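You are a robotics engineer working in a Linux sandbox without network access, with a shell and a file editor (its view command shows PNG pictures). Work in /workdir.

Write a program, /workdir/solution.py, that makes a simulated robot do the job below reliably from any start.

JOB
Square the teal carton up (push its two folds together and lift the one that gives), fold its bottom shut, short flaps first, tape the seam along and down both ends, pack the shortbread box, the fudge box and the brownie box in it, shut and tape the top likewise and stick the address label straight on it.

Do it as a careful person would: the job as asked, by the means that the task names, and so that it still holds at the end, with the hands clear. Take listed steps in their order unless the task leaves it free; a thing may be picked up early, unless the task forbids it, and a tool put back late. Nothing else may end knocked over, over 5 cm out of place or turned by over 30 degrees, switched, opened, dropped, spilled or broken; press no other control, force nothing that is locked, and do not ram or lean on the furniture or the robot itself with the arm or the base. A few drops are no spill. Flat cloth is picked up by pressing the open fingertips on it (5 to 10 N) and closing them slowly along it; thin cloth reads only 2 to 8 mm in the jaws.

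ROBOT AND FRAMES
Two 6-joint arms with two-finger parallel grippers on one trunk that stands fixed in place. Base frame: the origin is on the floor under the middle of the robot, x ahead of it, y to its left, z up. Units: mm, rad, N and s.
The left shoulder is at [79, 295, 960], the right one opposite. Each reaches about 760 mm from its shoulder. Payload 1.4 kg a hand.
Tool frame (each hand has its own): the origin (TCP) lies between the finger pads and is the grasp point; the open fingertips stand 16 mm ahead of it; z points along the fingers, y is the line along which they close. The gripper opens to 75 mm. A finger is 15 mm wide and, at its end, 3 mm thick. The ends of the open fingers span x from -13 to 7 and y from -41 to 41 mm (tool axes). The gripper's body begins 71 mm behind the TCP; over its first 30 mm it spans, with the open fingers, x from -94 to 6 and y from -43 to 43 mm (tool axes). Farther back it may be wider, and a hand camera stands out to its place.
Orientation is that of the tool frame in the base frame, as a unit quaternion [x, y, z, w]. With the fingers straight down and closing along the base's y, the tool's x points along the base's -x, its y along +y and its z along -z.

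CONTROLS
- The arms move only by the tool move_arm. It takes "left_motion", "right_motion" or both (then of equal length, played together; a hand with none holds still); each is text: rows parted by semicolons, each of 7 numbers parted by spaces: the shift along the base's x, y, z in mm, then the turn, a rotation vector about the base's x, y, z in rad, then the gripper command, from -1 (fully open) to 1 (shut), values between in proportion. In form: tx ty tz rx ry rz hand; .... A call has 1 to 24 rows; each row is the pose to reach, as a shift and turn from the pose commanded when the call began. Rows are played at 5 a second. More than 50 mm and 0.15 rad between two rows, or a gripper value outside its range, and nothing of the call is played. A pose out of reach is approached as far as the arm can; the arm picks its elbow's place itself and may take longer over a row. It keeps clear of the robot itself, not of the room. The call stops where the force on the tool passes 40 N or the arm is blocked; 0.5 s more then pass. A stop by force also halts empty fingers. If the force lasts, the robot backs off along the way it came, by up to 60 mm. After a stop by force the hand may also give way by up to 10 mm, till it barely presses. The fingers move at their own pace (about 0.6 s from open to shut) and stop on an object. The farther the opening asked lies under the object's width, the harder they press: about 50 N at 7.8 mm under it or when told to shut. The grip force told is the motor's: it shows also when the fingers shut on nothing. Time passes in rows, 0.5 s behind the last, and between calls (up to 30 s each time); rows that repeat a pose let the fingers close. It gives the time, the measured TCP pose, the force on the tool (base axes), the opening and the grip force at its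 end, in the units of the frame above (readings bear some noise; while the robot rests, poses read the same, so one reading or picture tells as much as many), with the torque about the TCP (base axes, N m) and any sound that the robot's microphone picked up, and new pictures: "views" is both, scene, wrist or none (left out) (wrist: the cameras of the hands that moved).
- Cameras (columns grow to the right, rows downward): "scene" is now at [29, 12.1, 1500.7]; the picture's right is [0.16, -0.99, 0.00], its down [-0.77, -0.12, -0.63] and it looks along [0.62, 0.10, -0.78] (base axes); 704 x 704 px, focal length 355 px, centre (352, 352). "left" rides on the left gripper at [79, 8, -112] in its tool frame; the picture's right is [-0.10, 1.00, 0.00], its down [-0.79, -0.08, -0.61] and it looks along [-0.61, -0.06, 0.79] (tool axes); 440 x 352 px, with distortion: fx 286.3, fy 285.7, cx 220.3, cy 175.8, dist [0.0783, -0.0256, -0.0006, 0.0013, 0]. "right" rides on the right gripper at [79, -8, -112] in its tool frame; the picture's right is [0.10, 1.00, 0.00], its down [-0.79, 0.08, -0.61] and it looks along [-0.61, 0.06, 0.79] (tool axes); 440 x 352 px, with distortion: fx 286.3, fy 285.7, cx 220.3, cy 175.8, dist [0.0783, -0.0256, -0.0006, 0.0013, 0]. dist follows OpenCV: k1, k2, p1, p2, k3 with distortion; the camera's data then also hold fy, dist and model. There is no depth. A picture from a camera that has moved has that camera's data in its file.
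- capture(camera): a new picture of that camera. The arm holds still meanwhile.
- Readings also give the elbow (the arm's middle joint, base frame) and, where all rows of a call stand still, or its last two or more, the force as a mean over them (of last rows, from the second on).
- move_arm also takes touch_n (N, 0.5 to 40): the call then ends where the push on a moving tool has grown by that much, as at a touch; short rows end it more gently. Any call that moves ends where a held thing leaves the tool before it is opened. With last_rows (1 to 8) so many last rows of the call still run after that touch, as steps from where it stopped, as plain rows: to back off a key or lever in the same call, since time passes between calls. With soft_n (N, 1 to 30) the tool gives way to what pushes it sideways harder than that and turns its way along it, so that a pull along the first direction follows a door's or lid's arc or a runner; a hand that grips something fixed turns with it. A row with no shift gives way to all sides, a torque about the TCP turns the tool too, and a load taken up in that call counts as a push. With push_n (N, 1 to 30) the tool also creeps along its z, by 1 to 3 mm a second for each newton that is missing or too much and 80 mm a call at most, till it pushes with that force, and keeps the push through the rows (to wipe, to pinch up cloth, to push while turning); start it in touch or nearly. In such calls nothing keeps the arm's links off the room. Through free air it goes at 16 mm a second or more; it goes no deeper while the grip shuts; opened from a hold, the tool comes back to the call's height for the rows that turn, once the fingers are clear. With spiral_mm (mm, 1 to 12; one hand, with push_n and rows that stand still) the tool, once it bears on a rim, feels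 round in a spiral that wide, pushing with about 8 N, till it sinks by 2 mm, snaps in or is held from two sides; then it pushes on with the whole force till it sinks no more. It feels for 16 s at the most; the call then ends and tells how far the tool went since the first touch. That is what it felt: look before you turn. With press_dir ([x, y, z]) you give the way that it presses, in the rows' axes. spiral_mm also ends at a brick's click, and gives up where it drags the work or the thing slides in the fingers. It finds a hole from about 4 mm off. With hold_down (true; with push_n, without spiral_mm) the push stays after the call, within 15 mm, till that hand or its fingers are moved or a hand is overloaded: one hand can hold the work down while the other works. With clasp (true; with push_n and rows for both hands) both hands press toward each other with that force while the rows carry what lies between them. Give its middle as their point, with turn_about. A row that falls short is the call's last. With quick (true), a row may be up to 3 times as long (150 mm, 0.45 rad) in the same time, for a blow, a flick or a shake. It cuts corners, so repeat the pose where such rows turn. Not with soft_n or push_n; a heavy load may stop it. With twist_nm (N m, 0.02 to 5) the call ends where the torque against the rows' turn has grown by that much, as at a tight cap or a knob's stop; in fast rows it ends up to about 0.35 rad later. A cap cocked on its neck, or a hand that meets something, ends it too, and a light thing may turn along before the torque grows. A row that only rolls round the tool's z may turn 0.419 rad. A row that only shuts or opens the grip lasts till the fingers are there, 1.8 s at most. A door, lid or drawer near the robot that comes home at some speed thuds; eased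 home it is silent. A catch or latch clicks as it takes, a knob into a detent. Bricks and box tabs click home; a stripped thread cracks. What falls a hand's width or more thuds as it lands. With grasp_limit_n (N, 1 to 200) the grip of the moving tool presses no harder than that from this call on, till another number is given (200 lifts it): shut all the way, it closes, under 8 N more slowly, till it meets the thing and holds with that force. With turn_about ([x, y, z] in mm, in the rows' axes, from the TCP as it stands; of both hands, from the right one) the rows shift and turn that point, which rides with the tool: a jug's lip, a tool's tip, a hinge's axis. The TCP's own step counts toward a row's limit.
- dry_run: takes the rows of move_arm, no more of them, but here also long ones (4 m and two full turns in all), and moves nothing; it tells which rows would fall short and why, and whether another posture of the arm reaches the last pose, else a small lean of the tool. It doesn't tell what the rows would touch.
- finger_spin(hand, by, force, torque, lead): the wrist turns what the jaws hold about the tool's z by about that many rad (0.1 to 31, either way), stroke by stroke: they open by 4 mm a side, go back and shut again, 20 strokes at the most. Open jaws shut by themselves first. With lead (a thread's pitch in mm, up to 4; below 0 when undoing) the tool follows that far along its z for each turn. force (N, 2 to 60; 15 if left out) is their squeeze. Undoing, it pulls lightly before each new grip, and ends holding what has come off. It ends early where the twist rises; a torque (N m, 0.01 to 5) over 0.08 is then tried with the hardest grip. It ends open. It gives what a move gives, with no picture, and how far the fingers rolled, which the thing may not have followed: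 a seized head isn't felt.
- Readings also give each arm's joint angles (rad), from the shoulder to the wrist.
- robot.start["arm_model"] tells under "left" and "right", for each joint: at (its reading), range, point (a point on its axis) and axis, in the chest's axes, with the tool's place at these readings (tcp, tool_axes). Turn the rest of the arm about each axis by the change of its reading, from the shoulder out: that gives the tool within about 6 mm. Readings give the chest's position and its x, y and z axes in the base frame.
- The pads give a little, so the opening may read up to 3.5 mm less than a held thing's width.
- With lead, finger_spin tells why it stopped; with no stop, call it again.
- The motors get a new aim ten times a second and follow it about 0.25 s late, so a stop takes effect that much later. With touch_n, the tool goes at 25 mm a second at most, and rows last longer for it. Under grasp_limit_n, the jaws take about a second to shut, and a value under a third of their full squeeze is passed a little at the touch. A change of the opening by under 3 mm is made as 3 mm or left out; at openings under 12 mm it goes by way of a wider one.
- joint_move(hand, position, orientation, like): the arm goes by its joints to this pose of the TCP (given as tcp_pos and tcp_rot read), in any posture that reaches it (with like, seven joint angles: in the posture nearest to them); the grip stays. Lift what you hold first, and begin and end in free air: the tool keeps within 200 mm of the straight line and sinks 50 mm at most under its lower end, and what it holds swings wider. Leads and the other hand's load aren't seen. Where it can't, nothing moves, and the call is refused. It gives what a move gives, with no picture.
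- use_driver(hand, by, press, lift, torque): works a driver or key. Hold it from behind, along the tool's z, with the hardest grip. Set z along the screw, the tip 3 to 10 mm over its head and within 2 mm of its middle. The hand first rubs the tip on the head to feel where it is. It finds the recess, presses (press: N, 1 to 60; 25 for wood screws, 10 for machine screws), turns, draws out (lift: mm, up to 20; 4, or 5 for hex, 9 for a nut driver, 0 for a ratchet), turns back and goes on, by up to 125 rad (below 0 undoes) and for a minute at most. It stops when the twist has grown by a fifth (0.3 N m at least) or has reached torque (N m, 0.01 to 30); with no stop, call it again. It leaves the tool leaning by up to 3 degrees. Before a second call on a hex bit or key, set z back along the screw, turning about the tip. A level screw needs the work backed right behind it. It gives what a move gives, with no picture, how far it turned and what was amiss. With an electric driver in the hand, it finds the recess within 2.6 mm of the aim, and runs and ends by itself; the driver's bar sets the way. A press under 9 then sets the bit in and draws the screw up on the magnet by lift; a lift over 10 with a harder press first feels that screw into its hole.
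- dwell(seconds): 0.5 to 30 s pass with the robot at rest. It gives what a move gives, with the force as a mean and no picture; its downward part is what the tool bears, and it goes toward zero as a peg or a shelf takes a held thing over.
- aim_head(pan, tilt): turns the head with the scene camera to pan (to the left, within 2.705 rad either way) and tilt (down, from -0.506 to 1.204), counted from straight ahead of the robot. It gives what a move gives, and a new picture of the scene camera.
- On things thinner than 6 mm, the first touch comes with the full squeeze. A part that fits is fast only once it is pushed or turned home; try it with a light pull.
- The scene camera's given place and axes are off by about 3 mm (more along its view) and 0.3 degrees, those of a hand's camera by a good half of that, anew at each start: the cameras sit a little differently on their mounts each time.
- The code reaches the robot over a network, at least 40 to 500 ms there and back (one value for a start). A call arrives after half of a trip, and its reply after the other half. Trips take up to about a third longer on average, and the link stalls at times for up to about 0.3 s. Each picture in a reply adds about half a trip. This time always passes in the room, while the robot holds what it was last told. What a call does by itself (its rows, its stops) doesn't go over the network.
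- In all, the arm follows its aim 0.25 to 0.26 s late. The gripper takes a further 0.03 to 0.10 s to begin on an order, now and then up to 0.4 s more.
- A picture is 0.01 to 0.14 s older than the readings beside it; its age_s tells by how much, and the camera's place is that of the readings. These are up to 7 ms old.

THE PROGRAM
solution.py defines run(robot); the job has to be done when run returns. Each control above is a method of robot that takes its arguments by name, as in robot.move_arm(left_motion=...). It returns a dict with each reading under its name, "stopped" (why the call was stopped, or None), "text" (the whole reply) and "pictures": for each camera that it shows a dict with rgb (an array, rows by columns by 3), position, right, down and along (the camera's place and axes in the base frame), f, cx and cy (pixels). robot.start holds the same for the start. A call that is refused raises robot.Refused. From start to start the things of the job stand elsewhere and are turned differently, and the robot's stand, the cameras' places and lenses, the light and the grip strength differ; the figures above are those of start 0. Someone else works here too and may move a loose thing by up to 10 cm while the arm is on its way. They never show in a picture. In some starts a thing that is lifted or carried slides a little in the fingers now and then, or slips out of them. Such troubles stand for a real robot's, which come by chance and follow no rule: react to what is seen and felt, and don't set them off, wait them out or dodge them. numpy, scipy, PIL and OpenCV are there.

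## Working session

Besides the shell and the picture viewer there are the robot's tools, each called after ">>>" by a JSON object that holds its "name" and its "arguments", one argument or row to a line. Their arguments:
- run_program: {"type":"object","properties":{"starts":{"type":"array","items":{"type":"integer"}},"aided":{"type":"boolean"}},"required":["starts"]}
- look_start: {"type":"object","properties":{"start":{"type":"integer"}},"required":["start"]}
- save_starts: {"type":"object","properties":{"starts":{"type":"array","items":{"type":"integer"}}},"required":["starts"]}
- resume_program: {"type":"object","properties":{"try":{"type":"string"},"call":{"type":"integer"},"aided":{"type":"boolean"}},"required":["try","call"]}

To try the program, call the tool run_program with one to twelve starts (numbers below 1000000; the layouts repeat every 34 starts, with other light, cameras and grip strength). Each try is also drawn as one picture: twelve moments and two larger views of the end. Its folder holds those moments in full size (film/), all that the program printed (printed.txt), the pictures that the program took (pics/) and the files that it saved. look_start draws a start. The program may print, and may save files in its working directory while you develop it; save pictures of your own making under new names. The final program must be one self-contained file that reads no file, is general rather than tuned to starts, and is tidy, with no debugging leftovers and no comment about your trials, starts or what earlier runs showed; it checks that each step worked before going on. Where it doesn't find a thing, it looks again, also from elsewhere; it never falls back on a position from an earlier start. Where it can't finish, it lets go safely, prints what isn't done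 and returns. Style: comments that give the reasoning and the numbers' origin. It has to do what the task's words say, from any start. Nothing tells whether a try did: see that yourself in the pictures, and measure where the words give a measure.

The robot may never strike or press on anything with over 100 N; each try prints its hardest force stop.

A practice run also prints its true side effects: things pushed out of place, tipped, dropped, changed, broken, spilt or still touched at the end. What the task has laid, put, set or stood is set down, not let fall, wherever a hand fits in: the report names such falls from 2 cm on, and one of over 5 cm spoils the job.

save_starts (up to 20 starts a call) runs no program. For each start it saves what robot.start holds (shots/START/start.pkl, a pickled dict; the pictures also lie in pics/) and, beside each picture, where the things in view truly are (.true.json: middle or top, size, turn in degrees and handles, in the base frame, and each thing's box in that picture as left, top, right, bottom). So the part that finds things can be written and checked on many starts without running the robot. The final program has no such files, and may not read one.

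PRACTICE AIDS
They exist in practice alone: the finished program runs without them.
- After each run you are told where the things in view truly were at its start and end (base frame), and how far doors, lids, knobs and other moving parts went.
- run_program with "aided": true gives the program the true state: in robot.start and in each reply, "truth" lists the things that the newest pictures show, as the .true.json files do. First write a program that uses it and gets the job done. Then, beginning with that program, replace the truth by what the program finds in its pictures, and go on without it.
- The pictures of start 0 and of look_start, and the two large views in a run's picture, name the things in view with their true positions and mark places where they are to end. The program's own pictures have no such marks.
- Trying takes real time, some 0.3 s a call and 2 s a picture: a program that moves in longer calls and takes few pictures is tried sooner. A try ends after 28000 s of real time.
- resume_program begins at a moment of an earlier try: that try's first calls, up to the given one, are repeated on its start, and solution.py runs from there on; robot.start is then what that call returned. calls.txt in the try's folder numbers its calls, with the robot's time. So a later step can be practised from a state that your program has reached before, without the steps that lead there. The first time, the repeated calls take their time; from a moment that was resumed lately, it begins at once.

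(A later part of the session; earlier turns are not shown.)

```bash
cd /workdir; cat v2/f_tape.py v2/g_pack.py
```

```text
# ------------------------------------------------------------------ taping

ROLLER = 12.0
GUN_BALLS = vec([[x, 29, 0, 19] for x in (-280, -250, -220, -190)] + [[0, 0, z, 13] for z in (-17, 17)] + [[-40, 22, 0, 30]]
                + [[-113 + 25 * np.cos(a), 58 + 25 * np.sin(a), 0, 38] for a in rad(np.arange(0, 360, 60))])


def gun_grip(lean, way, along):
    """Fingertips and tool axes, in the gun's axes, for a grip on its handle; way 1 has the camera toward the nose."""
    return vec(along - 235, 29, -17), axes(vec(np.sin(lean), 0, -np.cos(lean)), x=way * X)


WORK_GRIP = gun_grip(rad(10), 1, 52)


def gun_key(roller, G, grip=WORK_GRIP, force=ZERO):
    p, R = roller + G @ grip[0], G @ grip[1]
    return Key(p, R, 0, force, cross(roller - p, force) / 1000, GUN_WEIGHT, (GUN_CENTRE - grip[0]) @ grip[1])


def gun_held(grip=WORK_GRIP):
    return np.column_stack([(GUN_BALLS[:, :3] - grip[0]) @ grip[1], GUN_BALLS[:, 3]])


def pivot_keys(place, to, way, lean):
    """The gun is turned and slid where it lies."""
    p, R = gun_grip(lean, way, 40)
    return [Key(roller + G @ p + 3 * Z, G @ R) for roller, G in (gun_at(*now) for now in np.linspace(place, to, 9))]


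def plan_pivot(place, to, blocks):
    def margins(way, v):
        keys = [k.but(width=48) for k in pivot_keys(place, to, way, *v)[::4]]
        return np.r_[rate({'right': keys + [k.but(70 * Z) for k in keys[::2]]}, blocks, spare=40), 40 - 30 * abs(v[0])]
    way, v, margin = best_of(margins, [(way, [0], [-0.6], [0.6]) for way in (1, -1)], 25)
    return pivot_keys(place, to, way, *v), margin


def work_place(place, blocks):
    """The wrist can't roll to the working grip until the gun's nose points well to the left; a far gun comes nearer too."""
    def worth(to):
        key = gun_key(*gun_at(*to))
        nose = min(b.distance(gun_at(*to)[0]) for b in blocks) - 10
        return merit(np.r_[rate({'right': [key, key.but(100 * Z)]}, blocks, spare=40), nose]) - norm((to - place) * (0.08, 0.08, 8))
    return max((vec(place[0] - x, place[1] + y, yaw) for x in (0, 35, 70) for y in (0, 35, 70) for yaw in rad(np.arange(35, 100, 8))), key=worth)


def gun_axes(ahead, pitch):
    """The gun standing on its roller; at a pitch over a right angle its handle leans ahead."""
    nose, side = ahead * np.cos(pitch) - Z * np.sin(pitch), cross(Z, ahead)
    return np.column_stack([nose, cross(side, nose), side])


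def lid(c):
    """The middle of the seam on a standing carton whose upper flaps are shut."""
    return c.middle + (RIM['long'] + CARD / 2) * Z


WALL = LONG / 2 + CARD + ROLLER  # from the middle of the seam to the roller on an end wall
LEG = 50.0  # of tape down each end
LAST_PITCH = rad(146)  # at less than 135 degrees the blade meets the far wall


def tape_axes(c):
    """x along the seam, toward the left end, and z up."""
    return axes(Z, x=-c.R[:, 0])


def tape_key(c, at, pitch, force=ZERO, grip=WORK_GRIP):
    """The roller at a place and with a force, both in the seam's axes."""
    F = tape_axes(c)
    return gun_key(lid(c) + F @ at, gun_axes(F[:, 0], pitch), grip, F @ force)


def seam_key(c, dip, angle):
    """The left hand's fingertips, one on each long flap 60 mm from its crease, near the left end."""
    p = lid(c) - 60 * c.R[:, 0] + (60 * np.cos(angle) + 7 * np.cos(dip)) * Z
    width = min(75, SHORT + CARD - 120 * np.sin(angle))
    return Key(p, axes(heading(c.yaw, dip), y=cross(Z, c.R[:, 0])), width, -14 * np.sin(angle) * Z)


def plan_seam(c, things):
    def keys(dip):
        return [seam_key(c, dip, angle) for angle in rad([40, 52, 64, 76, 90])]
    return keys(max(rad([50, 46, 42, 38, 34]), key=lambda dip: 20 * dip + min(15, rate({'left': keys(dip)}, things).min())))


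def steady_key(c, v):
    """The left hand presses on the far flap, clear of the gun."""
    along, aside, turn, dip, roll = v
    z = heading(c.yaw + turn, dip)
    R = axes(z, y=cross(Z, z)) @ spin(2, roll)
    return Key(lid(c) - along * c.R[:, 0] + aside * cross(Z, c.R[:, 0]) + R @ (np.clip(3 * R[2], -1, 1) * (7, 3, 0)), R, 0, -13 * Z)


def plan_steady(c, things):
    keys = [tape_key(c, vec(x, 0, z), pitch, -4 * Z) for x, z, pitch in ((0, ROLLER, rad(118)), (WALL + 10, 18, LAST_PITCH), (WALL, -LEG, LAST_PITCH))]
    body, gun = [c.body()], gun_held()

    def margins(_, v):
        key = steady_key(c, v)
        hand = arm_balls('left', solve('left', [key])[0], np.zeros(1))[0]
        gap = min((cdist(k.p + gun[:, :3] @ k.R.T, hand) - RADII - gun[:, 3:]).min() for k in keys)
        return np.r_[rate({'left': [key] * 3, 'right': keys}, things, lambda i: body, 25), gap]
    choices = [(None, [70, 55, -0.55, 0.55, roll], [20, 40, -1.2, 0.45, -2], [80, 58, 0.3, 1.3, 2]) for roll in (-1.3, -0.5, 0.3)]
    _, v, margin = best_of(margins, choices, 150)
    return steady_key(c, v), margin


class Roller:
    """Leads the gun's roller by the joints' readings, in the seam's axes, and listens to the tape."""

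    def __init__(self, arms, c, grip):
        self.arms, self.c, self.grip = arms, c, grip
        self.offset, self.heard = np.zeros(3), ''

    def place(self):
        tip, R = self.arms.pose('right')
        return (tip - R @ self.grip[1].T @ self.grip[0] - lid(self.c)) @ tape_axes(self.c)

    def go(self, x, z, pitch, force=ZERO, free='', step=8):
        """What the roller misses across the seam, and along the axes named free, is made up for in the next move."""
        aim = vec(x, 0, z)
        key = tape_key(self.c, aim + self.offset, pitch, force, self.grip)
        try:
            self.arms.move(step, right=key)
        except Short:
            # The robot keeps its arms apart by their commanded poses, and that of the left arm rises as it presses less.
            self.arms.move(step, left=self.arms.goal['left'].but(force=self.arms.goal['left'].force / 2))
            self.arms.move(step, right=key)
        self.offset -= 0.6 * (self.place() - aim) * ['x' in free, True, 'z' in free]
        self.heard += ''.join(line for line in self.arms.reading['text'].splitlines() if line.startswith('heard'))


# ---------------------------------------------------------------- labelling

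LABEL_ASIDE = 42.0  # from the seam, on the flap toward the robot, as the leaflet shows it
# The fingertips' way as the label is laid: back from where its far end is to lie, and up from the lid.
LAYING = ((61, 70), (61, 52), (62, 44), (68, 35), (73, 24), (77, 12), (78, 5))


def pinch_key(label, side, dip):
    """The jaws above and below the label's overhanging end, 12 mm in."""
    return Key(label.at(-33, 0, -2), axes(heading(azimuth(label.R[:, 0]), dip), x=side * label.R[:, 1]), 26)


def peel_keys(label, key):
    return [key.but(label.R @ vec(shift), width=0) for shift in ((-5, 0, 10), (-10, 0, 25), (-30, 0, 55), (-50, 0, 75))]


def label_place(c):
    return Block(lid(c) - LABEL_ASIDE * cross(Z, c.R[:, 0]), spin(2, c.yaw), (90, 56, 0.3))


def lay_keys(c, side, way):
    """The label hangs from the jaws; its far end sticks first, and the rest is lowered without slack."""
    place = label_place(c)
    R = axes(heading(c.yaw, rad(30)), x=side * place.R[:, 1])
    return [Key(place.at(45 - back, 0, up), R) for back, up in way]


def plan_label(label, c, things):
    def margins(side, v):
        key = pinch_key(label, side, *v)
        return np.r_[rate({'left': [key.but(-40 * key.R[:, 2]), key, peel_keys(label, key)[-1]]}, things + [c.body()], spare=30),
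                     rate({'left': lay_keys(c, side, LAYING[::6])}, things, lambda i: [c.body()], 30), 30 - 60 * abs(v[0] - 0.42)]
    side, v, margin = best_of(margins, [(side, [0.42], [0.25], [0.55]) for side in (1, -1)], 20)
    return side, v[0], margin


def press_keys(points, turns, width, force, v):
    """The fingertips side by side on level surfaces, pressing down; the hand turns with the thing it presses on."""
    way, dip = v
    R = axes(heading(way, dip), y=heading(way + np.pi / 2))
    return [Key(p + 7 * np.cos(dip) * Z, spin(2, turn) @ R, width, force) for p, turn in zip(points, turns)]


def plan_press(points, turns, width, blocks, ways, hands=HANDS):
    """The hand and its keys for pressing on these points; ways are the ranges of the azimuths in which it may point."""
    def margins(hand, v):
        keys = press_keys(points[::len(points) - 1], turns[::len(turns) - 1], width, -6 * Z, v)
        return np.r_[rate({hand: keys + [k.but(40 * Z, force=ZERO) for k in keys]}, blocks, spare=25, table=False), 30 * v[1]]
    choices = [(hand, [(low + high) / 2, dip], [low, 0.6], [high, 1.5]) for hand in hands for low, high in ways for dip in (0.85, 1.3)]
    hand, v, margin = best_of(margins, choices, 50)
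    return hand, press_keys(points, turns, width, ZERO, v), margin


# ----------------------------------------------------------------- packing

SLOTS = {'shortbread box': (28, 39, rad(14)), 'fudge box': (47, -24, 0), 'brownie box': (52, -24, 0)}
GRIP_DEPTH = 14.0  # fingertips under a box's top: any deeper and the wrist would come between the flaps


def box_key(box, way, along, pitch, width=0.0, depth=None):
    """The jaws across a box, so far from its middle; way says toward which end the camera points."""
    ahead, up = way * box.R[:, 0], box.R[:, 2]
    R = axes(ahead * np.sin(pitch) - up * np.cos(pitch), x=ahead)
    return Key(box.middle + along * ahead + (box.size[2] / 2 - (depth or box.size[2] - 13)) * up, R, width)


def box_held(box, key):
    """Balls that cover a box in the hand."""
    points = [box.at(x, y, 0) for x in np.linspace(-1, 1, 4) * (box.size[0] / 2 - 12) for y in (-12, 12)]
    return np.column_stack([(points - key.p) @ key.R, np.full(8, box.size[2] / 2)])


def slot(c, name, end):
    """A box's place in the carton. All lie flat, since the short flaps are bent down to 38 mm over the floor.

    The fingers thicken by 16 degrees, so the first box is leant to get it near the far wall.
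    """
    along, across, lean = SLOTS[name]
    length, size = c.R[:, 0], vec(BOXES[name])
    middle = c.middle + end * along * length + across * cross(Z, length)
    middle[2] = TABLE + 2 * CARD + size[2] / 2 + 25 * lean + 1
    return Block(middle, spin(2, c.yaw) @ spin(0, lean), size)


def pack_keys(c, name, end, out, pitch):
    """Down between the flaps, the fingertips so far out from the carton's middle toward the camera's side."""
    place, length, width = slot(c, name, end), c.R[:, 0], cross(Z, c.R[:, 0])
    key = pack_grip(place, name, end, out, pitch, 0)
    lengthwise, across = [((c.middle - place.middle) @ a) * a for a in (length, width)]
    entry = from_vector(rad(16) * length) @ spin(2, c.yaw) @ place.R.T @ key.R  # the wrist can't point straight down so high
    return [key.but(178 * Z + 0.4 * lengthwise + 0.7 * across, R=entry), key.but(120 * Z + 0.1 * lengthwise + 0.6 * across),
            key.but(85 * Z + 0.5 * across), key.but(50 * Z), key]


def pack_grip(box, name, way, out, pitch, width=75.0):
    return box_key(box, way, out - SLOTS[name][0], pitch, width, GRIP_DEPTH)


def plan_pack(c, box, name, ends, things):
    def margins(way, v):
        grip = pack_grip(box, name, way[0], *v)
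        return np.r_[rate({'right': [grip, grip.but(45 * Z)]}, things + c.blocks()),
                     rate({'right': pack_keys(c, name, way[1], *v)[::2]}, things), 40 - abs(v[0] - 40)]
    return best_of(margins, [((take, end), [40, 0.27], [36, 0.22], [50, 0.36]) for take in (1, -1) for end in ends], 25)


def pick_key(box, way, along, pitch, skew, lean):
    """A far box is taken askew; it turns into the jaws as they shut."""
    key = box_key(box, way, along, pitch, 75)
    return key.but(R=spin(2, skew) @ from_vector(lean * box.R[:, 0]) @ key.R)


def plan_pick(hand, box, things):
    """The best grip on a box, as nearly square as reach allows."""
    def margins(way, v):
        grip = pick_key(box, way, *v)
        return np.r_[rate({hand: [grip, grip.but(35 * Z)]}, things, spare=60), 45 - 15 * abs(v[1]), 45 - 2 * abs(v[0] - 12 * v[1])]
    for skew, lean in ((0, 0), (0.2, 0), (0.38, 0.08)):
        choices = [(way, [12 * pitch, pitch, s, t], [-18, -0.87, -skew, -lean], [18, 0.7, skew, lean])
                   for way in (1, -1) for pitch in (-0.8, -0.3, 0.3, 0.7) for s in {-skew, skew} for t in {-lean, lean}]
        plan = best_of(margins, choices, 40, 2)
        if plan[2].min() > 15:
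            break
    return plan


def rake_keys(box, turn, dip):
    """The fingertips reach just over a box's far edge; their slanting backs then wedge it along."""
    ahead = box.R[:, 1] * np.sign(box.R[0, 1])
    z = heading(azimuth(ahead) + turn, dip)
    R = axes(z, y=cross(Z, z))
    edge = box.middle + box.size[1] / 2 * ahead + box.size[2] / 2 * Z - 7 * R[:, 0]
    way = (-20, 45, 0), (8, 8, 0), (7, -8, 1), (-10, -12, 1.5), (-45, -12, 1.5), (-30, 5, 0), (-30, 45, 0)
    return [Key(edge + x * ahead + z * Z, R, max(0, 30 - 60 * abs(turn)), force * R[:, 0]) for x, z, force in way]


def plan_rake(box, things):
    def margins(hand, v):
        return np.r_[rate({hand: rake_keys(box, *v)[:5:2]}, things, spare=25) + (0, 15, 0, 0), 30 * v[1], 30 - 30 * abs(v[0])]
    return best_of(margins, [(hand, [-0.3 * SIDE[hand], 0.6], [-0.6, 0.5], [0.6, 1.2]) for hand in HANDS], 60)


def plan_spot(box, name, hand, grip, things, corner, keep_clear):
    """Where to put a box down, if possible so that the right hand can take it from there for packing."""
    spots = [Block((x, y, box.middle[2]), spin(2, yaw), box.size) for x in np.arange(corner[0] + 40, 600, 20)
             for y in np.arange(corner[1], 330, 20) for yaw in rad(np.arange(0, 360, 20))]
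    outline = vec([[spot.at(x, y, 0) for x in np.linspace(-0.5, 0.5, 4) * box.size[0] for y in (-26, 26)] for spot in spots])
    room = np.min([b.distance(outline).min(1) - 8 for b in things + keep_clear] + [outline[..., 0].min(1) - corner[0] + 10], 0)
    spots, room = [s for s, r in zip(spots, room) if r > 0], room[room > 0]
    puts = [box_key(spot, *grip, 75) for spot in spots]
    takes = [[pack_grip(spot, name, way, 40, 0.25) for spot in spots] for way in (1, -1)]

    def reach(hand, keys):
        return 100 * np.minimum(solve(hand, keys)[2], solve(hand, [k.but(45 * Z) for k in keys])[2])

    def worth(put, take):
        return np.minimum(put, 25) + 5 * np.minimum(put - 8, 0) + np.clip(take, -60, 25)

    def closely(i):
        put = rate({hand: [puts[i], puts[i].but(45 * Z)]}, things, spare=60).min()
        take = max(rate({'right': [keys[i], keys[i].but(45 * Z)]}, things).min() for keys in takes)
        return worth(min(room[i], put), take)
    rough = worth(np.minimum(room, reach(hand, puts)), np.maximum(*[reach('right', keys) for keys in takes])) + 0.02 * np.minimum(room, 80)
    i = max(np.argsort(-rough)[:80], key=closely)
    return spots[i], closely(i)


def plan_relay(box, name, things, corner, keep_clear):
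    """Hand, grip and new place for a box; None if neither hand gets hold of it."""
    plans = []
    for hand in HANDS:
        way, v, margin = plan_pick(hand, box, things)
        if margin.min() > 0:
            spot, worth = plan_spot(box, name, hand, (way, *v[:2]), things, corner, keep_clear)
            plans.append((worth + 2 * min(margin.min(), 20), hand, way, v, spot))
    return max(plans, key=lambda plan: plan[0], default=None)
```

```bash
cd /workdir; cat v2/d_eyes.py
```

```text
# ------------------------------------------------------------------ vision
# A thing is a list of parts: (block, colour of its two z faces, colour of its other faces).
# It is found by laying that model over the picture and drawing its outline onto the colour edges.

# Hue and its spread (degrees) and the saturation that counts in full, measured after white balance.
COLOURS = {'teal': (180, 28, 0.3), 'yellow': (47, 18, 0.3), 'pink': (335, 30, 0.14), 'blue': (211, 28, 0.2),
           'red': (2, 20, 0.3), 'tan': (29, 20, 0.25)}


def project(lens, eye, R, points):
    fx, fy, cx, cy, (k1, k2, p1, p2, k3) = lens
    local = (points - eye) @ R
    u, v = np.moveaxis(local[..., :2] / np.maximum(local[..., 2:], 1), -1, 0)
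    r2 = np.minimum(u * u + v * v, 1.5)
    gain = 1 + r2 * (k1 + r2 * (k2 + r2 * k3))
    return np.stack([fx * (u * gain + 2 * p1 * u * v + p2 * (r2 + 2 * u * u)) + cx,
                     fy * (v * gain + 2 * p2 * u * v + p1 * (r2 + 2 * v * v)) + cy], -1)


def first_hit(eye, rays, parts):
    """The colour that each ray meets first ('' for none), how many ray lengths away, and on which part."""
    R = vec([b.R for b, *_ in parts])
    start = vec([(eye - b.middle) @ b.R for b, *_ in parts])[:, None]
    half = vec([b.size / 2 for b, *_ in parts])[:, None]
    along = rays @ R + 1e-12
    enter, leave = (-np.sign(along) * half - start) / along, (np.sign(along) * half - start) / along
    depth = np.where((enter.max(2) < leave.min(2)) & (enter.max(2) > 0), enter.max(2), np.inf)
    nearest, each = depth.argmin(0), np.arange(len(rays))
    colours = np.array([part[1:] for part in parts], 'U8')[nearest, 1 * (enter[nearest, each].argmax(1) != 2)]
    return np.where(np.isfinite(depth.min(0)), colours, ''), depth.min(0), nearest


class View:
    """A picture with its camera's corrected place; hidden marks the pixels that the arms cover."""

    def __init__(self, picture, eye, R):
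        self.eye, self.R = eye, R
        # The given centre counts from the picture's corner, the array from its first pixel's middle.
        self.lens = (picture['f'], picture.get('fy', picture['f']), picture['cx'] - 0.5, picture['cy'] - 0.5, picture.get('dist', [0] * 5))
        rgb = cv2.GaussianBlur(np.float32(picture['rgb']), (0, 0), 0.6)
        # The table, the fingers and the walls are grey: they give the white balance.
        sample = rgb[::4, ::4].reshape(-1, 3)
        grey = sample[(np.ptp(sample, axis=1) < 0.25 * sample.max(1)) & (sample.min(1) > 60) & (sample.max(1) < 245)]
        cast = np.median(grey / grey.mean(1, keepdims=True), 0) if len(grey) > 100 else np.ones(3)
        # Highlights are squeezed toward pure white whatever the cast, so they are spread out again first.
        self.rgb = np.float32(np.stack([np.interp(rgb[..., i], (0, 190, 235, 255), (0, 190 / k, 245 / k ** 0.6, 300)) for i, k in enumerate(cast)], -1))
        self.hidden = np.zeros(rgb.shape[:2], np.uint8)
        self.maps = {}

    def pixels(self, points):
        return project(self.lens, self.eye, self.R, points)

    def hide_balls(self, centres, radii):
        depth = (centres - self.eye) @ self.R[:, 2]
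        for centre, radius, d in zip(centres, radii, depth):
            if d > radius + 20:
                size = self.lens[0] * (radius + 8) * norm(centre - self.eye) / d ** 2
                cv2.circle(self.hidden, tuple(np.int32(self.pixels(centre)).tolist()), int(size), 1, -1)

    def hide_hull(self, points):
        hull = cv2.convexHull(np.int32(self.pixels(points)))
        cv2.fillConvexPoly(self.hidden, hull, 1)
        cv2.polylines(self.hidden, [hull], True, 1, 9)

    def map(self, colour):
        """For each pixel, how much it looks like the colour (0 to 1) and how much light of that colour it has."""
        if colour not in self.maps:
            r, g, b = cv2.split(self.rgb)
            across, up, bright = r - (g + b) / 2, 0.866 * (g - b), (r + g + b) / 3
            strength = np.hypot(across, up) / (bright + 15)
            if colour == 'white':
                like = np.clip(1.5 - strength / 0.16, 0, 1) * np.clip(bright / 255, 0, 1) ** 2
                light = np.minimum(np.minimum(r, g), b) ** 3 / 255 ** 2  # the feeder under the label is nearly as bright
            else:
                hue, spread, full = COLOURS[colour]
                off = wrap(np.degrees(np.arctan2(up, across)) - hue, 360) / spread
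                like = np.clip(1.5 - 1.5 * off ** 2, 0, 1) * np.clip(1.4 * strength / full - 0.4, 0, 1)
                light = across * np.cos(rad(hue)) + up * np.sin(rad(hue))
            self.maps[colour] = np.float32(like), np.float32(np.maximum(light, 0))
        return self.maps[colour]

    @staticmethod
    def read(image, pixels, outside=0):
        """Values at a table of pixels."""
        return cv2.remap(image, np.float32(pixels), None, cv2.INTER_LINEAR, borderValue=outside)

    def seen(self, pixels):
        return self.read(self.hidden, pixels, 1) == 0

    def outline(self, parts, spacing):
        """Points on the parts' edges, about so many pixels apart, that border on one of the colours.

        Gives for each its part, its place in that part, the way out of the colour (3D, one pixel long) and the colour.
        """
        owner, local, along = [], [], []
        for i, (block, *_) in enumerate(parts):
            scale = self.lens[0] / norm(block.middle - self.eye)
            for k in range(3):
                count = int(round(block.size[k] * scale / spacing))
                shares = (np.arange(count) + 0.5) / max(count, 1) - 0.5
                points = [np.roll([s, a, b], k) for s in shares for a in (-0.5, 0.5) for b in (-0.5, 0.5)]
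                owner, local, along = owner + [i] * len(points), local + points, along + [block.R[:, k]] * len(points)
        owner, local = np.array(owner, int), vec(local).reshape(-1, 3)
        rays = places(parts, owner, local) - self.eye
        out = unit(np.cross(vec(along).reshape(-1, 3), rays)) * norm(rays)[:, None] / self.lens[0]
        (plus, d1, _), (minus, d2, _) = [first_hit(self.eye, rays + s * 0.05 * out, parts) for s in (1, -1)]
        on_top = abs(np.minimum(d1, d2) - 1) < 0.002
        found = []
        for sign, inner, outer in ((1, minus, plus), (-1, plus, minus)):
            # Narrow gaps don't show, and narrow strips of a part mostly lie in the shade.
            within, _, part = first_hit(self.eye, rays - sign * 5 * unit(out), parts)
            beyond = first_hit(self.eye, rays + sign * 2.5 * out, parts)[0]
            keep = on_top & (inner != '') & (inner != outer) & (within == inner) & (part == owner) & (beyond != inner)
            found.append((owner[keep], local[keep], sign * out[keep], inner[keep]))
        return [np.concatenate(column) for column in zip(*found)]

    def edges(self, parts, reach, spacing=6):
        """Where the outline's points are in the picture, looking so many pixels to both sides.

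        Gives part, place, normal, the pixel found, and whether one was.
        """
        owner, local, out, colour = self.outline(parts, spacing)
        points = places(parts, owner, local)
        here = self.pixels(points)
        normal = unit(self.pixels(points + out) - here)
        steps = np.arange(-reach - 3, reach + 3.1, 0.5)
        lines = here[:, None] + steps[:, None] * normal[:, None]
        keep = self.seen(lines)[:, len(steps) // 2 - 6:len(steps) // 2 + 7].all(1) if len(lines) else np.zeros(0, bool)
        owner, local, normal, here, lines, colour = [v[keep] for v in (owner, local, normal, here, lines, colour)]
        if not len(lines):
            return owner, local, normal, here, np.zeros(0, bool)
        like, light = np.zeros((2,) + lines.shape[:2])
        for name in set(colour):
            like[colour == name], light[colour == name] = [self.read(m, lines[colour == name]) for m in self.map(name)]

        def mean(values, side):
            return sum(values[:, 6 + side * k:len(steps) - 6 + side * k] for k in (1, 2, 3, 4)) / 4
        drop = mean(like, -1) * (mean(light, -1) - mean(light, 1)) / (mean(light, -1) + 15)
        drop = drop * self.seen(lines + 3 * normal[:, None])[:, 6:-6]
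        best = np.argmax(drop * (1 - 0.3 * abs(steps[6:-6]) / reach), 1)
        # To a fraction of a pixel, the edge is the centre of the light's fall nearby.
        around = best[:, None] + np.arange(1, 11)
        fall = np.minimum(np.diff(np.take_along_axis(light, around, 1), axis=1), 0) ** 2 + 1e-6
        shift = (fall * (steps[around[:, 1:]] - 0.25)).sum(1) / fall.sum(1)
        return owner, local, normal, here + shift[:, None] * normal, drop[np.arange(len(best)), best] > 0.15

    def likeness(self, parts, moves, grain=1.0):
        """How well the picture shows the parts' outline, for each of the moves (functions of points)."""
        owner, local, out, colour = self.outline(parts, 8 * grain)
        points, total, count = places(parts, owner, local), 0, 0
        for name in set(colour):
            like = cv2.GaussianBlur(self.map(name)[0], (0, 0), 1.2 * grain)
            inner, outer = [self.pixels(moves((points + s * grain * out)[colour == name])) for s in (-1.5, 3.5)]
            seen = self.seen(inner) & self.seen(outer)
            total = total + (seen * (self.read(like, inner) - self.read(like, outer))).sum(1)
            count = count + seen.sum(1)
        return total / np.maximum(count, 0.6 * len(points) + 1)

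    def coverage(self, parts):
        """The share of the parts' outline that is in the picture and not behind an arm."""
        owner, local, *_ = self.outline(parts, 6)
        return self.seen(self.pixels(places(parts, owner, local))[None]).mean() if len(owner) else 0.0

    def amount(self, colour, points):
        """How much the visible ones of these points look like the colour."""
        pixels = self.pixels(vec(points).reshape(1, -1, 3))
        seen = self.seen(pixels)
        return (self.read(self.map(colour)[0], pixels) * seen).sum() / max(seen.sum(), 1)


def places(parts, owner, local):
    middle, R, size = [vec([getattr(b, key) for b, *_ in parts])[owner] for key in ('middle', 'R', 'size')]
    return middle + (R @ (local * size)[..., None])[..., 0]


def refine(views, stage, first, doubt, reaches, grain=0.5, start=None):
    """The numbers that lay the model best over the pictures, and for each the share of its outline that is there.

    stage(x) gives the parts, and may place the views' cameras; doubt tells how well the first guess is known.
    """
    first, doubt = vec(first), vec(doubt)
    x = vec(first if start is None else start)
    for reach in reaches:
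        parts = stage(x)
        edges = [view.edges(parts, reach) for view in views]

        def misses(x):
            parts = stage(x)
            return np.concatenate([((view.pixels(places(parts, owner, local)) - pixel) * normal).sum(1)
                                   for view, (owner, local, normal, pixel, _) in zip(views, edges)])
        miss, found = misses(x), np.concatenate([e[4] for e in edges])
        slope = np.column_stack([(misses(x + 0.001 * d) - miss) * 1000 for d in np.diag(doubt)])
        step = np.zeros(len(x))
        for scale in np.geomspace(reach, max(grain, reach / 4), 6):
            weight = found / (1 + ((miss + slope @ step) / scale) ** 2) / (3 * grain) ** 2  # neighbours err alike
            step = -np.linalg.solve(slope.T * weight @ slope + np.eye(len(x)), slope.T * weight @ miss + (x - first) / doubt)
        x = x + step * doubt
    good = np.split(found & (abs(misses(x)) < 2.4 * grain), np.cumsum([len(e[4]) for e in edges])[:-1])
    return x, vec([g.sum() / max(len(g), 12) for g in good])


def search(view, model, around, span, turn, grain):
    """The likeliest x, y and yaw for model(x, y, yaw), within span (mm) and turn (rad) of a guess: one for each range of yaws."""
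    middle = vec(*around[:2], TABLE)
    pace = 2.5 * grain * norm(middle - view.eye) / view.lens[0]
    size = max(norm(b.corners()[:, :2] - around[:2]).max() for b, *_ in model(*around))
    line = np.linspace(-span, span, 2 * int(span / pace) + 1)
    shifts = vec([[x, y, 0] for x in line for y in line])
    yaws = around[2] + np.linspace(-turn, turn, 2 * int(turn * size / pace) + 1)
    found = []
    for group in np.array_split(yaws, min(len(yaws), 1 + int(6 * turn))):  # the outline hardly changes within a third of a radian
        parts = model(*around[:2], group.mean())
        for yaws in np.array_split(group, 1 + len(group) * len(shifts) // 20000):
            turns = spin(2, group.mean() - yaws)
            like = view.likeness(parts, lambda p: (((p - middle) @ turns)[:, None] + middle + shifts[:, None]).reshape(-1, *p.shape), grain)
            like = like - np.tile(0.02 * (norm(shifts) / span) ** 2, len(yaws))  # where the picture leaves it open, the guess holds
            i, j = divmod(np.argmax(like), len(shifts))
            found.append((np.max(like), *(around[:2] + shifts[j, :2]), yaws[i]))
    return vec(sorted(found, reverse=True))[:, 1:]


def spots(view, colour, height, size, edge):
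    """Where on the table, at that height, a colour stands out most within a square of the size."""
    x, y = np.meshgrid(np.arange(edge - 20, edge + DEPTH + 20, 4.0), np.arange(-720, 560, 4.0), indexing='ij')
    pixels = view.pixels(np.stack([x, y, np.full_like(x, TABLE + height)], -1))
    like = view.read(view.map(colour)[0], pixels) * view.seen(pixels)
    amount = cv2.blur(like, (size // 4,) * 2, borderType=cv2.BORDER_CONSTANT)
    amount = cv2.GaussianBlur(amount - cv2.blur(like, (size // 2,) * 2, borderType=cv2.BORDER_REPLICATE), (0, 0), size / 24)
    found = []
    while len(found) < 4 and amount.max() > 0.015:
        i = np.unravel_index(amount.argmax(), x.shape)
        found.append((x[i], y[i]))
        amount[np.hypot(x - x[i], y - y[i]) < 0.8 * size] = 0
    return found


def fit(view, model, around, span, turn):
    """x, y and yaw of a thing that lies near a guess, and the share of its visible outline that fits the picture."""
    grain = max(1, 1.5 * view.lens[0] / norm(vec(*around[:2], TABLE) - view.eye))  # no finer than 1.5 mm

    def stage(v):  # a flat view also shows by how much its camera's height is off
        return [(block.placed(v[3] * Z, np.eye(3)), *colours) for block, *colours in model(*v[:3])]
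    found = [refine([view], stage, np.r_[first, 0], (10, 10, 0.2, 1.5), np.int32(grain * vec(5, 3, 2.4)), 0.6 * grain)
             for first in search(view, model, vec(around), span, turn, grain)[:4]]
    x, shares = max(found, key=lambda fitted: fitted[1][0])
    return x[:3], shares[0]


def table_edge(view):
    """The x of the table's front edge, where the dark floor gives way to the light top."""
    x, y = np.meshgrid(np.arange(170, 480, 2.0), np.arange(-450, 450, 6.0), indexing='ij')
    light = view.read(view.rgb.max(2), view.pixels(np.stack([x, y, np.full_like(x, TABLE)], -1)))
    profile = np.median(light, 1)
    return x[3 + np.argmax(profile[6:] / (profile[:-6] + 30)), 0]


def mount(hand):
    """A hand camera's place and axes in the tool's axes, from the fingertips, as the robot's data give them."""
    place = vec(79, 7.9 * SIDE[hand], -128.3)
    along = vec(0, 0, -25.6) - place
    return place, axes(along, x=cross(along, Z))


FINGER = vec([[x, y, -back] for back, x0 in ((0, -8), (22, -25), (70, -92)) for x in (x0, 7) for y in (0, 3 + 0.29 * back)])
LIMB_BALLS = vec([[0, 0, z, 62] for z in (0, 70, 140, 210)])  # the upper arm


class Eyes:
    """The three cameras. The scene camera's head is aimed once, so that its error stays the same."""

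    def __init__(self, arms):
        self.arms = arms
        self.error = {camera: np.zeros(6) for camera in ('scene',) + HANDS}  # of each one's place and axes

    def place(self, view):
        (eye, R), error = view.given, self.error[view.camera]
        if view.camera != 'scene':
            tip, tool = forward(view.camera, view.joints + self.arms.zero[view.camera])
            place, turn = mount(view.camera)
            eye, R = tip + tool @ place, tool @ turn
        view.eye, view.R = eye + R @ error[:3], R @ from_vector(error[3:])

    def look(self, camera='scene'):
        arms = self.arms
        picture = arms.note(arms.robot.capture(camera=camera))['pictures'][camera]
        view = View(picture, vec(picture['position']), axes(vec(picture['along']), x=vec(picture['right'])))
        view.camera, view.given = camera, (view.eye, view.R)
        view.joints = None if camera == 'scene' else arms.read_joints(camera)
        self.place(view)
        for hand in HANDS:
            q, width = arms.joints(hand), arms.opening(hand)
            (top, upper), _, _, (tip, R) = links(hand, q)
            for side in (-1, 1):
                if camera in (hand, 'scene') or (tip - view.eye) @ view.R[:, 2] > 110:
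                    view.hide_hull(tip + ((FINGER + width / 2 * Y) * (1, side, 1)) @ R.T)
            if hand == camera:
                view.hidden[266:] = 1  # the gripper's body
            else:
                view.hide_balls(arm_balls(hand, q[None], vec([width]))[0], RADII)
                view.hide_balls(top + LIMB_BALLS[:, :3] @ upper.T, LIMB_BALLS[:, 3])
        return view

    def calibrate(self, views, flat):
        """The joints' zero errors and the cameras', from pictures of the flat carton."""
        errors = *self.error.values(), *self.arms.zero.values()

        def stage(x):
            for error, value in zip(errors, x[3:].reshape(5, 6)):
                error[:] = value
            for view in views:
                self.place(view)
            return carton_parts(flat.but(x=x[0], y=x[1], yaw=x[2]))
        camera, joints = np.r_[2, 2, 3, rad([0.25] * 3)], rad([1, 1, 1, 2.5, 2.5, 3.5])
        doubt = np.r_[20, 20, 0.05, camera, 0.6 * camera, 0.6 * camera, joints, joints]
        first = np.r_[flat.x, flat.y, flat.yaw, np.zeros(30)]
        x, shares = refine(views, stage, first, doubt, (40, 30, 20, 12, 8, 6, 5), 1.5, first + np.r_[0, 0, 0, np.ravel(errors)])
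        stage(x)
        return flat.but(x=x[0], y=x[1], yaw=x[2]), shares


def look_key(hand, at, turn, dip, distance, roll, width=0.0):
    """A hand's camera looks at a point: over the shut fingers, or between the open ones."""
    sight = heading(azimuth(at - shoulder(hand)) + turn, dip)
    R = axes(sight, x=-Z) @ spin(2, roll) @ spin(1, rad(37.7 if width else 21))
    return Key(at - distance * sight - R @ mount(hand)[0], R, width)


def plan_look(at, distance, blocks, screens, avoid):
    """The hand and key for a steep view of a point, past the screens, and from elsewhere than the places to avoid."""
    def margins(hand, v):
        key = look_key(hand, at, *v)
        eye = key.p + key.R @ mount(hand)[0]
        free = min([b.distance(np.linspace(at, eye, 8)[1:]).min() for b in screens], default=99)
        anew = min([norm(unit(eye - at) - unit(other - at)) for other in avoid], default=1)
        return np.r_[rate({hand: [key]}, blocks, spare=0) - 10, 35 * v[1], 35 + (distance - v[2]) / 4, free - 25, 10 + 40 * anew]
    firsts = [(0, 0.8), (0, 1.2)] + [(-0.8, 0.9), (0.8, 0.9)] * bool(avoid)
    choices = [(hand, [*first, distance, 0], [-1.2, 0.6, distance - 20, -1.5], [1.2, 1.5, distance + 80, 1.5]) for hand in HANDS for first in firsts]
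    hand, v, _ = best_of(margins, choices, 50, 2)
    return hand, look_key(hand, at, *v)


def calibration_keys(hand, flat, blocks, near):
    """Views of the flat carton, whole or of its corners, from postures that differ as much as may be."""
    rng = np.random.default_rng(0)
    points = [flat.middle + near * flat.R @ vec(*rng.choice((-1, 1), 2) * (150, 95), 0) for _ in range(300)]
    ways = rng.uniform([-1.2, 0.65, 200 if near else 300, -1.9], [1.2, 1.45, 240 if near else 380, 1.9], (300, 4))
    keys = [look_key(hand, at, *way, 75) for at, way in zip(points, ways)]
    q, _, room = solve(hand, keys)
    good = [i for i in np.flatnonzero(room > 0.2) if rate({hand: [keys[i]]}, blocks, spare=0).min() > 20]
    chosen = [good[np.argmin(norm(q[good] - q[good].mean(0)))]]
    while len(chosen) < 4:
        chosen.append(good[np.argmax(cdist(q[good], q[chosen]).min(1))])
    return [keys[i] for i in chosen]


def carton_parts(c):
    return [(block, 'teal', '') for block in c.blocks()]


def disc(middle, radius, height):
    """A wheel about z, as six spokes."""
    return [Block(middle, spin(2, a), (1.97 * radius, 0.53 * radius, height)) for a in np.arange(6) * np.pi / 6]


GUN_PARTS = ([(HANDLE, 'red', 'red')] + [(b, 'red', 'red') for b in disc((-113, 58, 2), 36, 50)]
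             + [(b, 'tan', '') for b in disc((-113, 58, 0), 55, 48)])


def gun_parts(roller, G):
    return [(block.placed(roller, G), *colours) for block, *colours in GUN_PARTS]


# What is looked for on the table: its model, its colour with the height and width at which that lies, and how it may be turned.
LOOKS = {'carton': (lambda *v: carton_parts(flat_at(*v)), 'teal', 8, 260, -np.pi / 2, rad(50)),
         'tape gun': (lambda *v: gun_parts(*gun_at(*v)), 'red', 50, 120, 0.5, np.pi / 2),
         'label': (lambda *v: [(label_at(*v), 'white', '')], 'white', 75, 64, 0, rad(45)),
         'tray': (lambda *v: [(tray_at(*v), 'tan', 'tan')], 'tan', 16, 200, 0, rad(10))}
for box, paint in zip(BOXES, ('yellow', 'pink', 'blue')):
    LOOKS[box] = (lambda *v, box=box, paint=paint: [(box_at(box, *v), paint, paint)], paint, 25, 80, 0, np.pi / 2)


def handle_parts(*place):
    """From close by only the gun's handle is to be trusted: the roll's face may mirror the light."""
    return gun_parts(*gun_at(*place))[:1]


def find(view, name, edge):
    """Places on the table where a thing may lie, the likeliest first, each with the share of its whole outline that fits."""
    model, colour, height, size, yaw, turn = LOOKS[name]
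    found = [fit(view, model, (*spot, yaw), 0.2 * size + 15, turn) for spot in spots(view, colour, height, size, edge)]
    found = [(place, share * view.coverage(model(*place))) for place, share in found]
    return sorted([f for f in found if f[1] > 0.2], key=lambda f: -f[1])


def fit_carton(view, c, span, turn):
    """The carton near where it is thought to be, with the angles of the flaps that stand up.

    Until its short flaps are folded, it may spring back out of square.
    """
    flaps = [name for name, angle in c.flaps.items() if c.turns % 2 and name[0] == upper_end(c) and angle < rad(65)]

    def state(x, y, yaw, shear=c.shear, *angles):
        return c.but(yaw=yaw, shear=shear, flaps={**c.flaps, **dict(zip(flaps, angles))}).moved_to(vec(x, y))
    place = search(view, lambda *v: carton_parts(state(*v)), vec(*c.middle[:2], c.yaw), span, turn, 1.5)[0]
    x, shares = refine([view], lambda v: carton_parts(state(*v)), np.r_[place, c.shear, [c.flaps[name] for name in flaps]],
                       np.r_[10, 10, 0.1, 0.1 if (BOTTOM, 'left') in flaps else 1e-4, [0.12] * len(flaps)], (7, 5, 3, 2), 0.6)
    return state(*x), shares[0]
```

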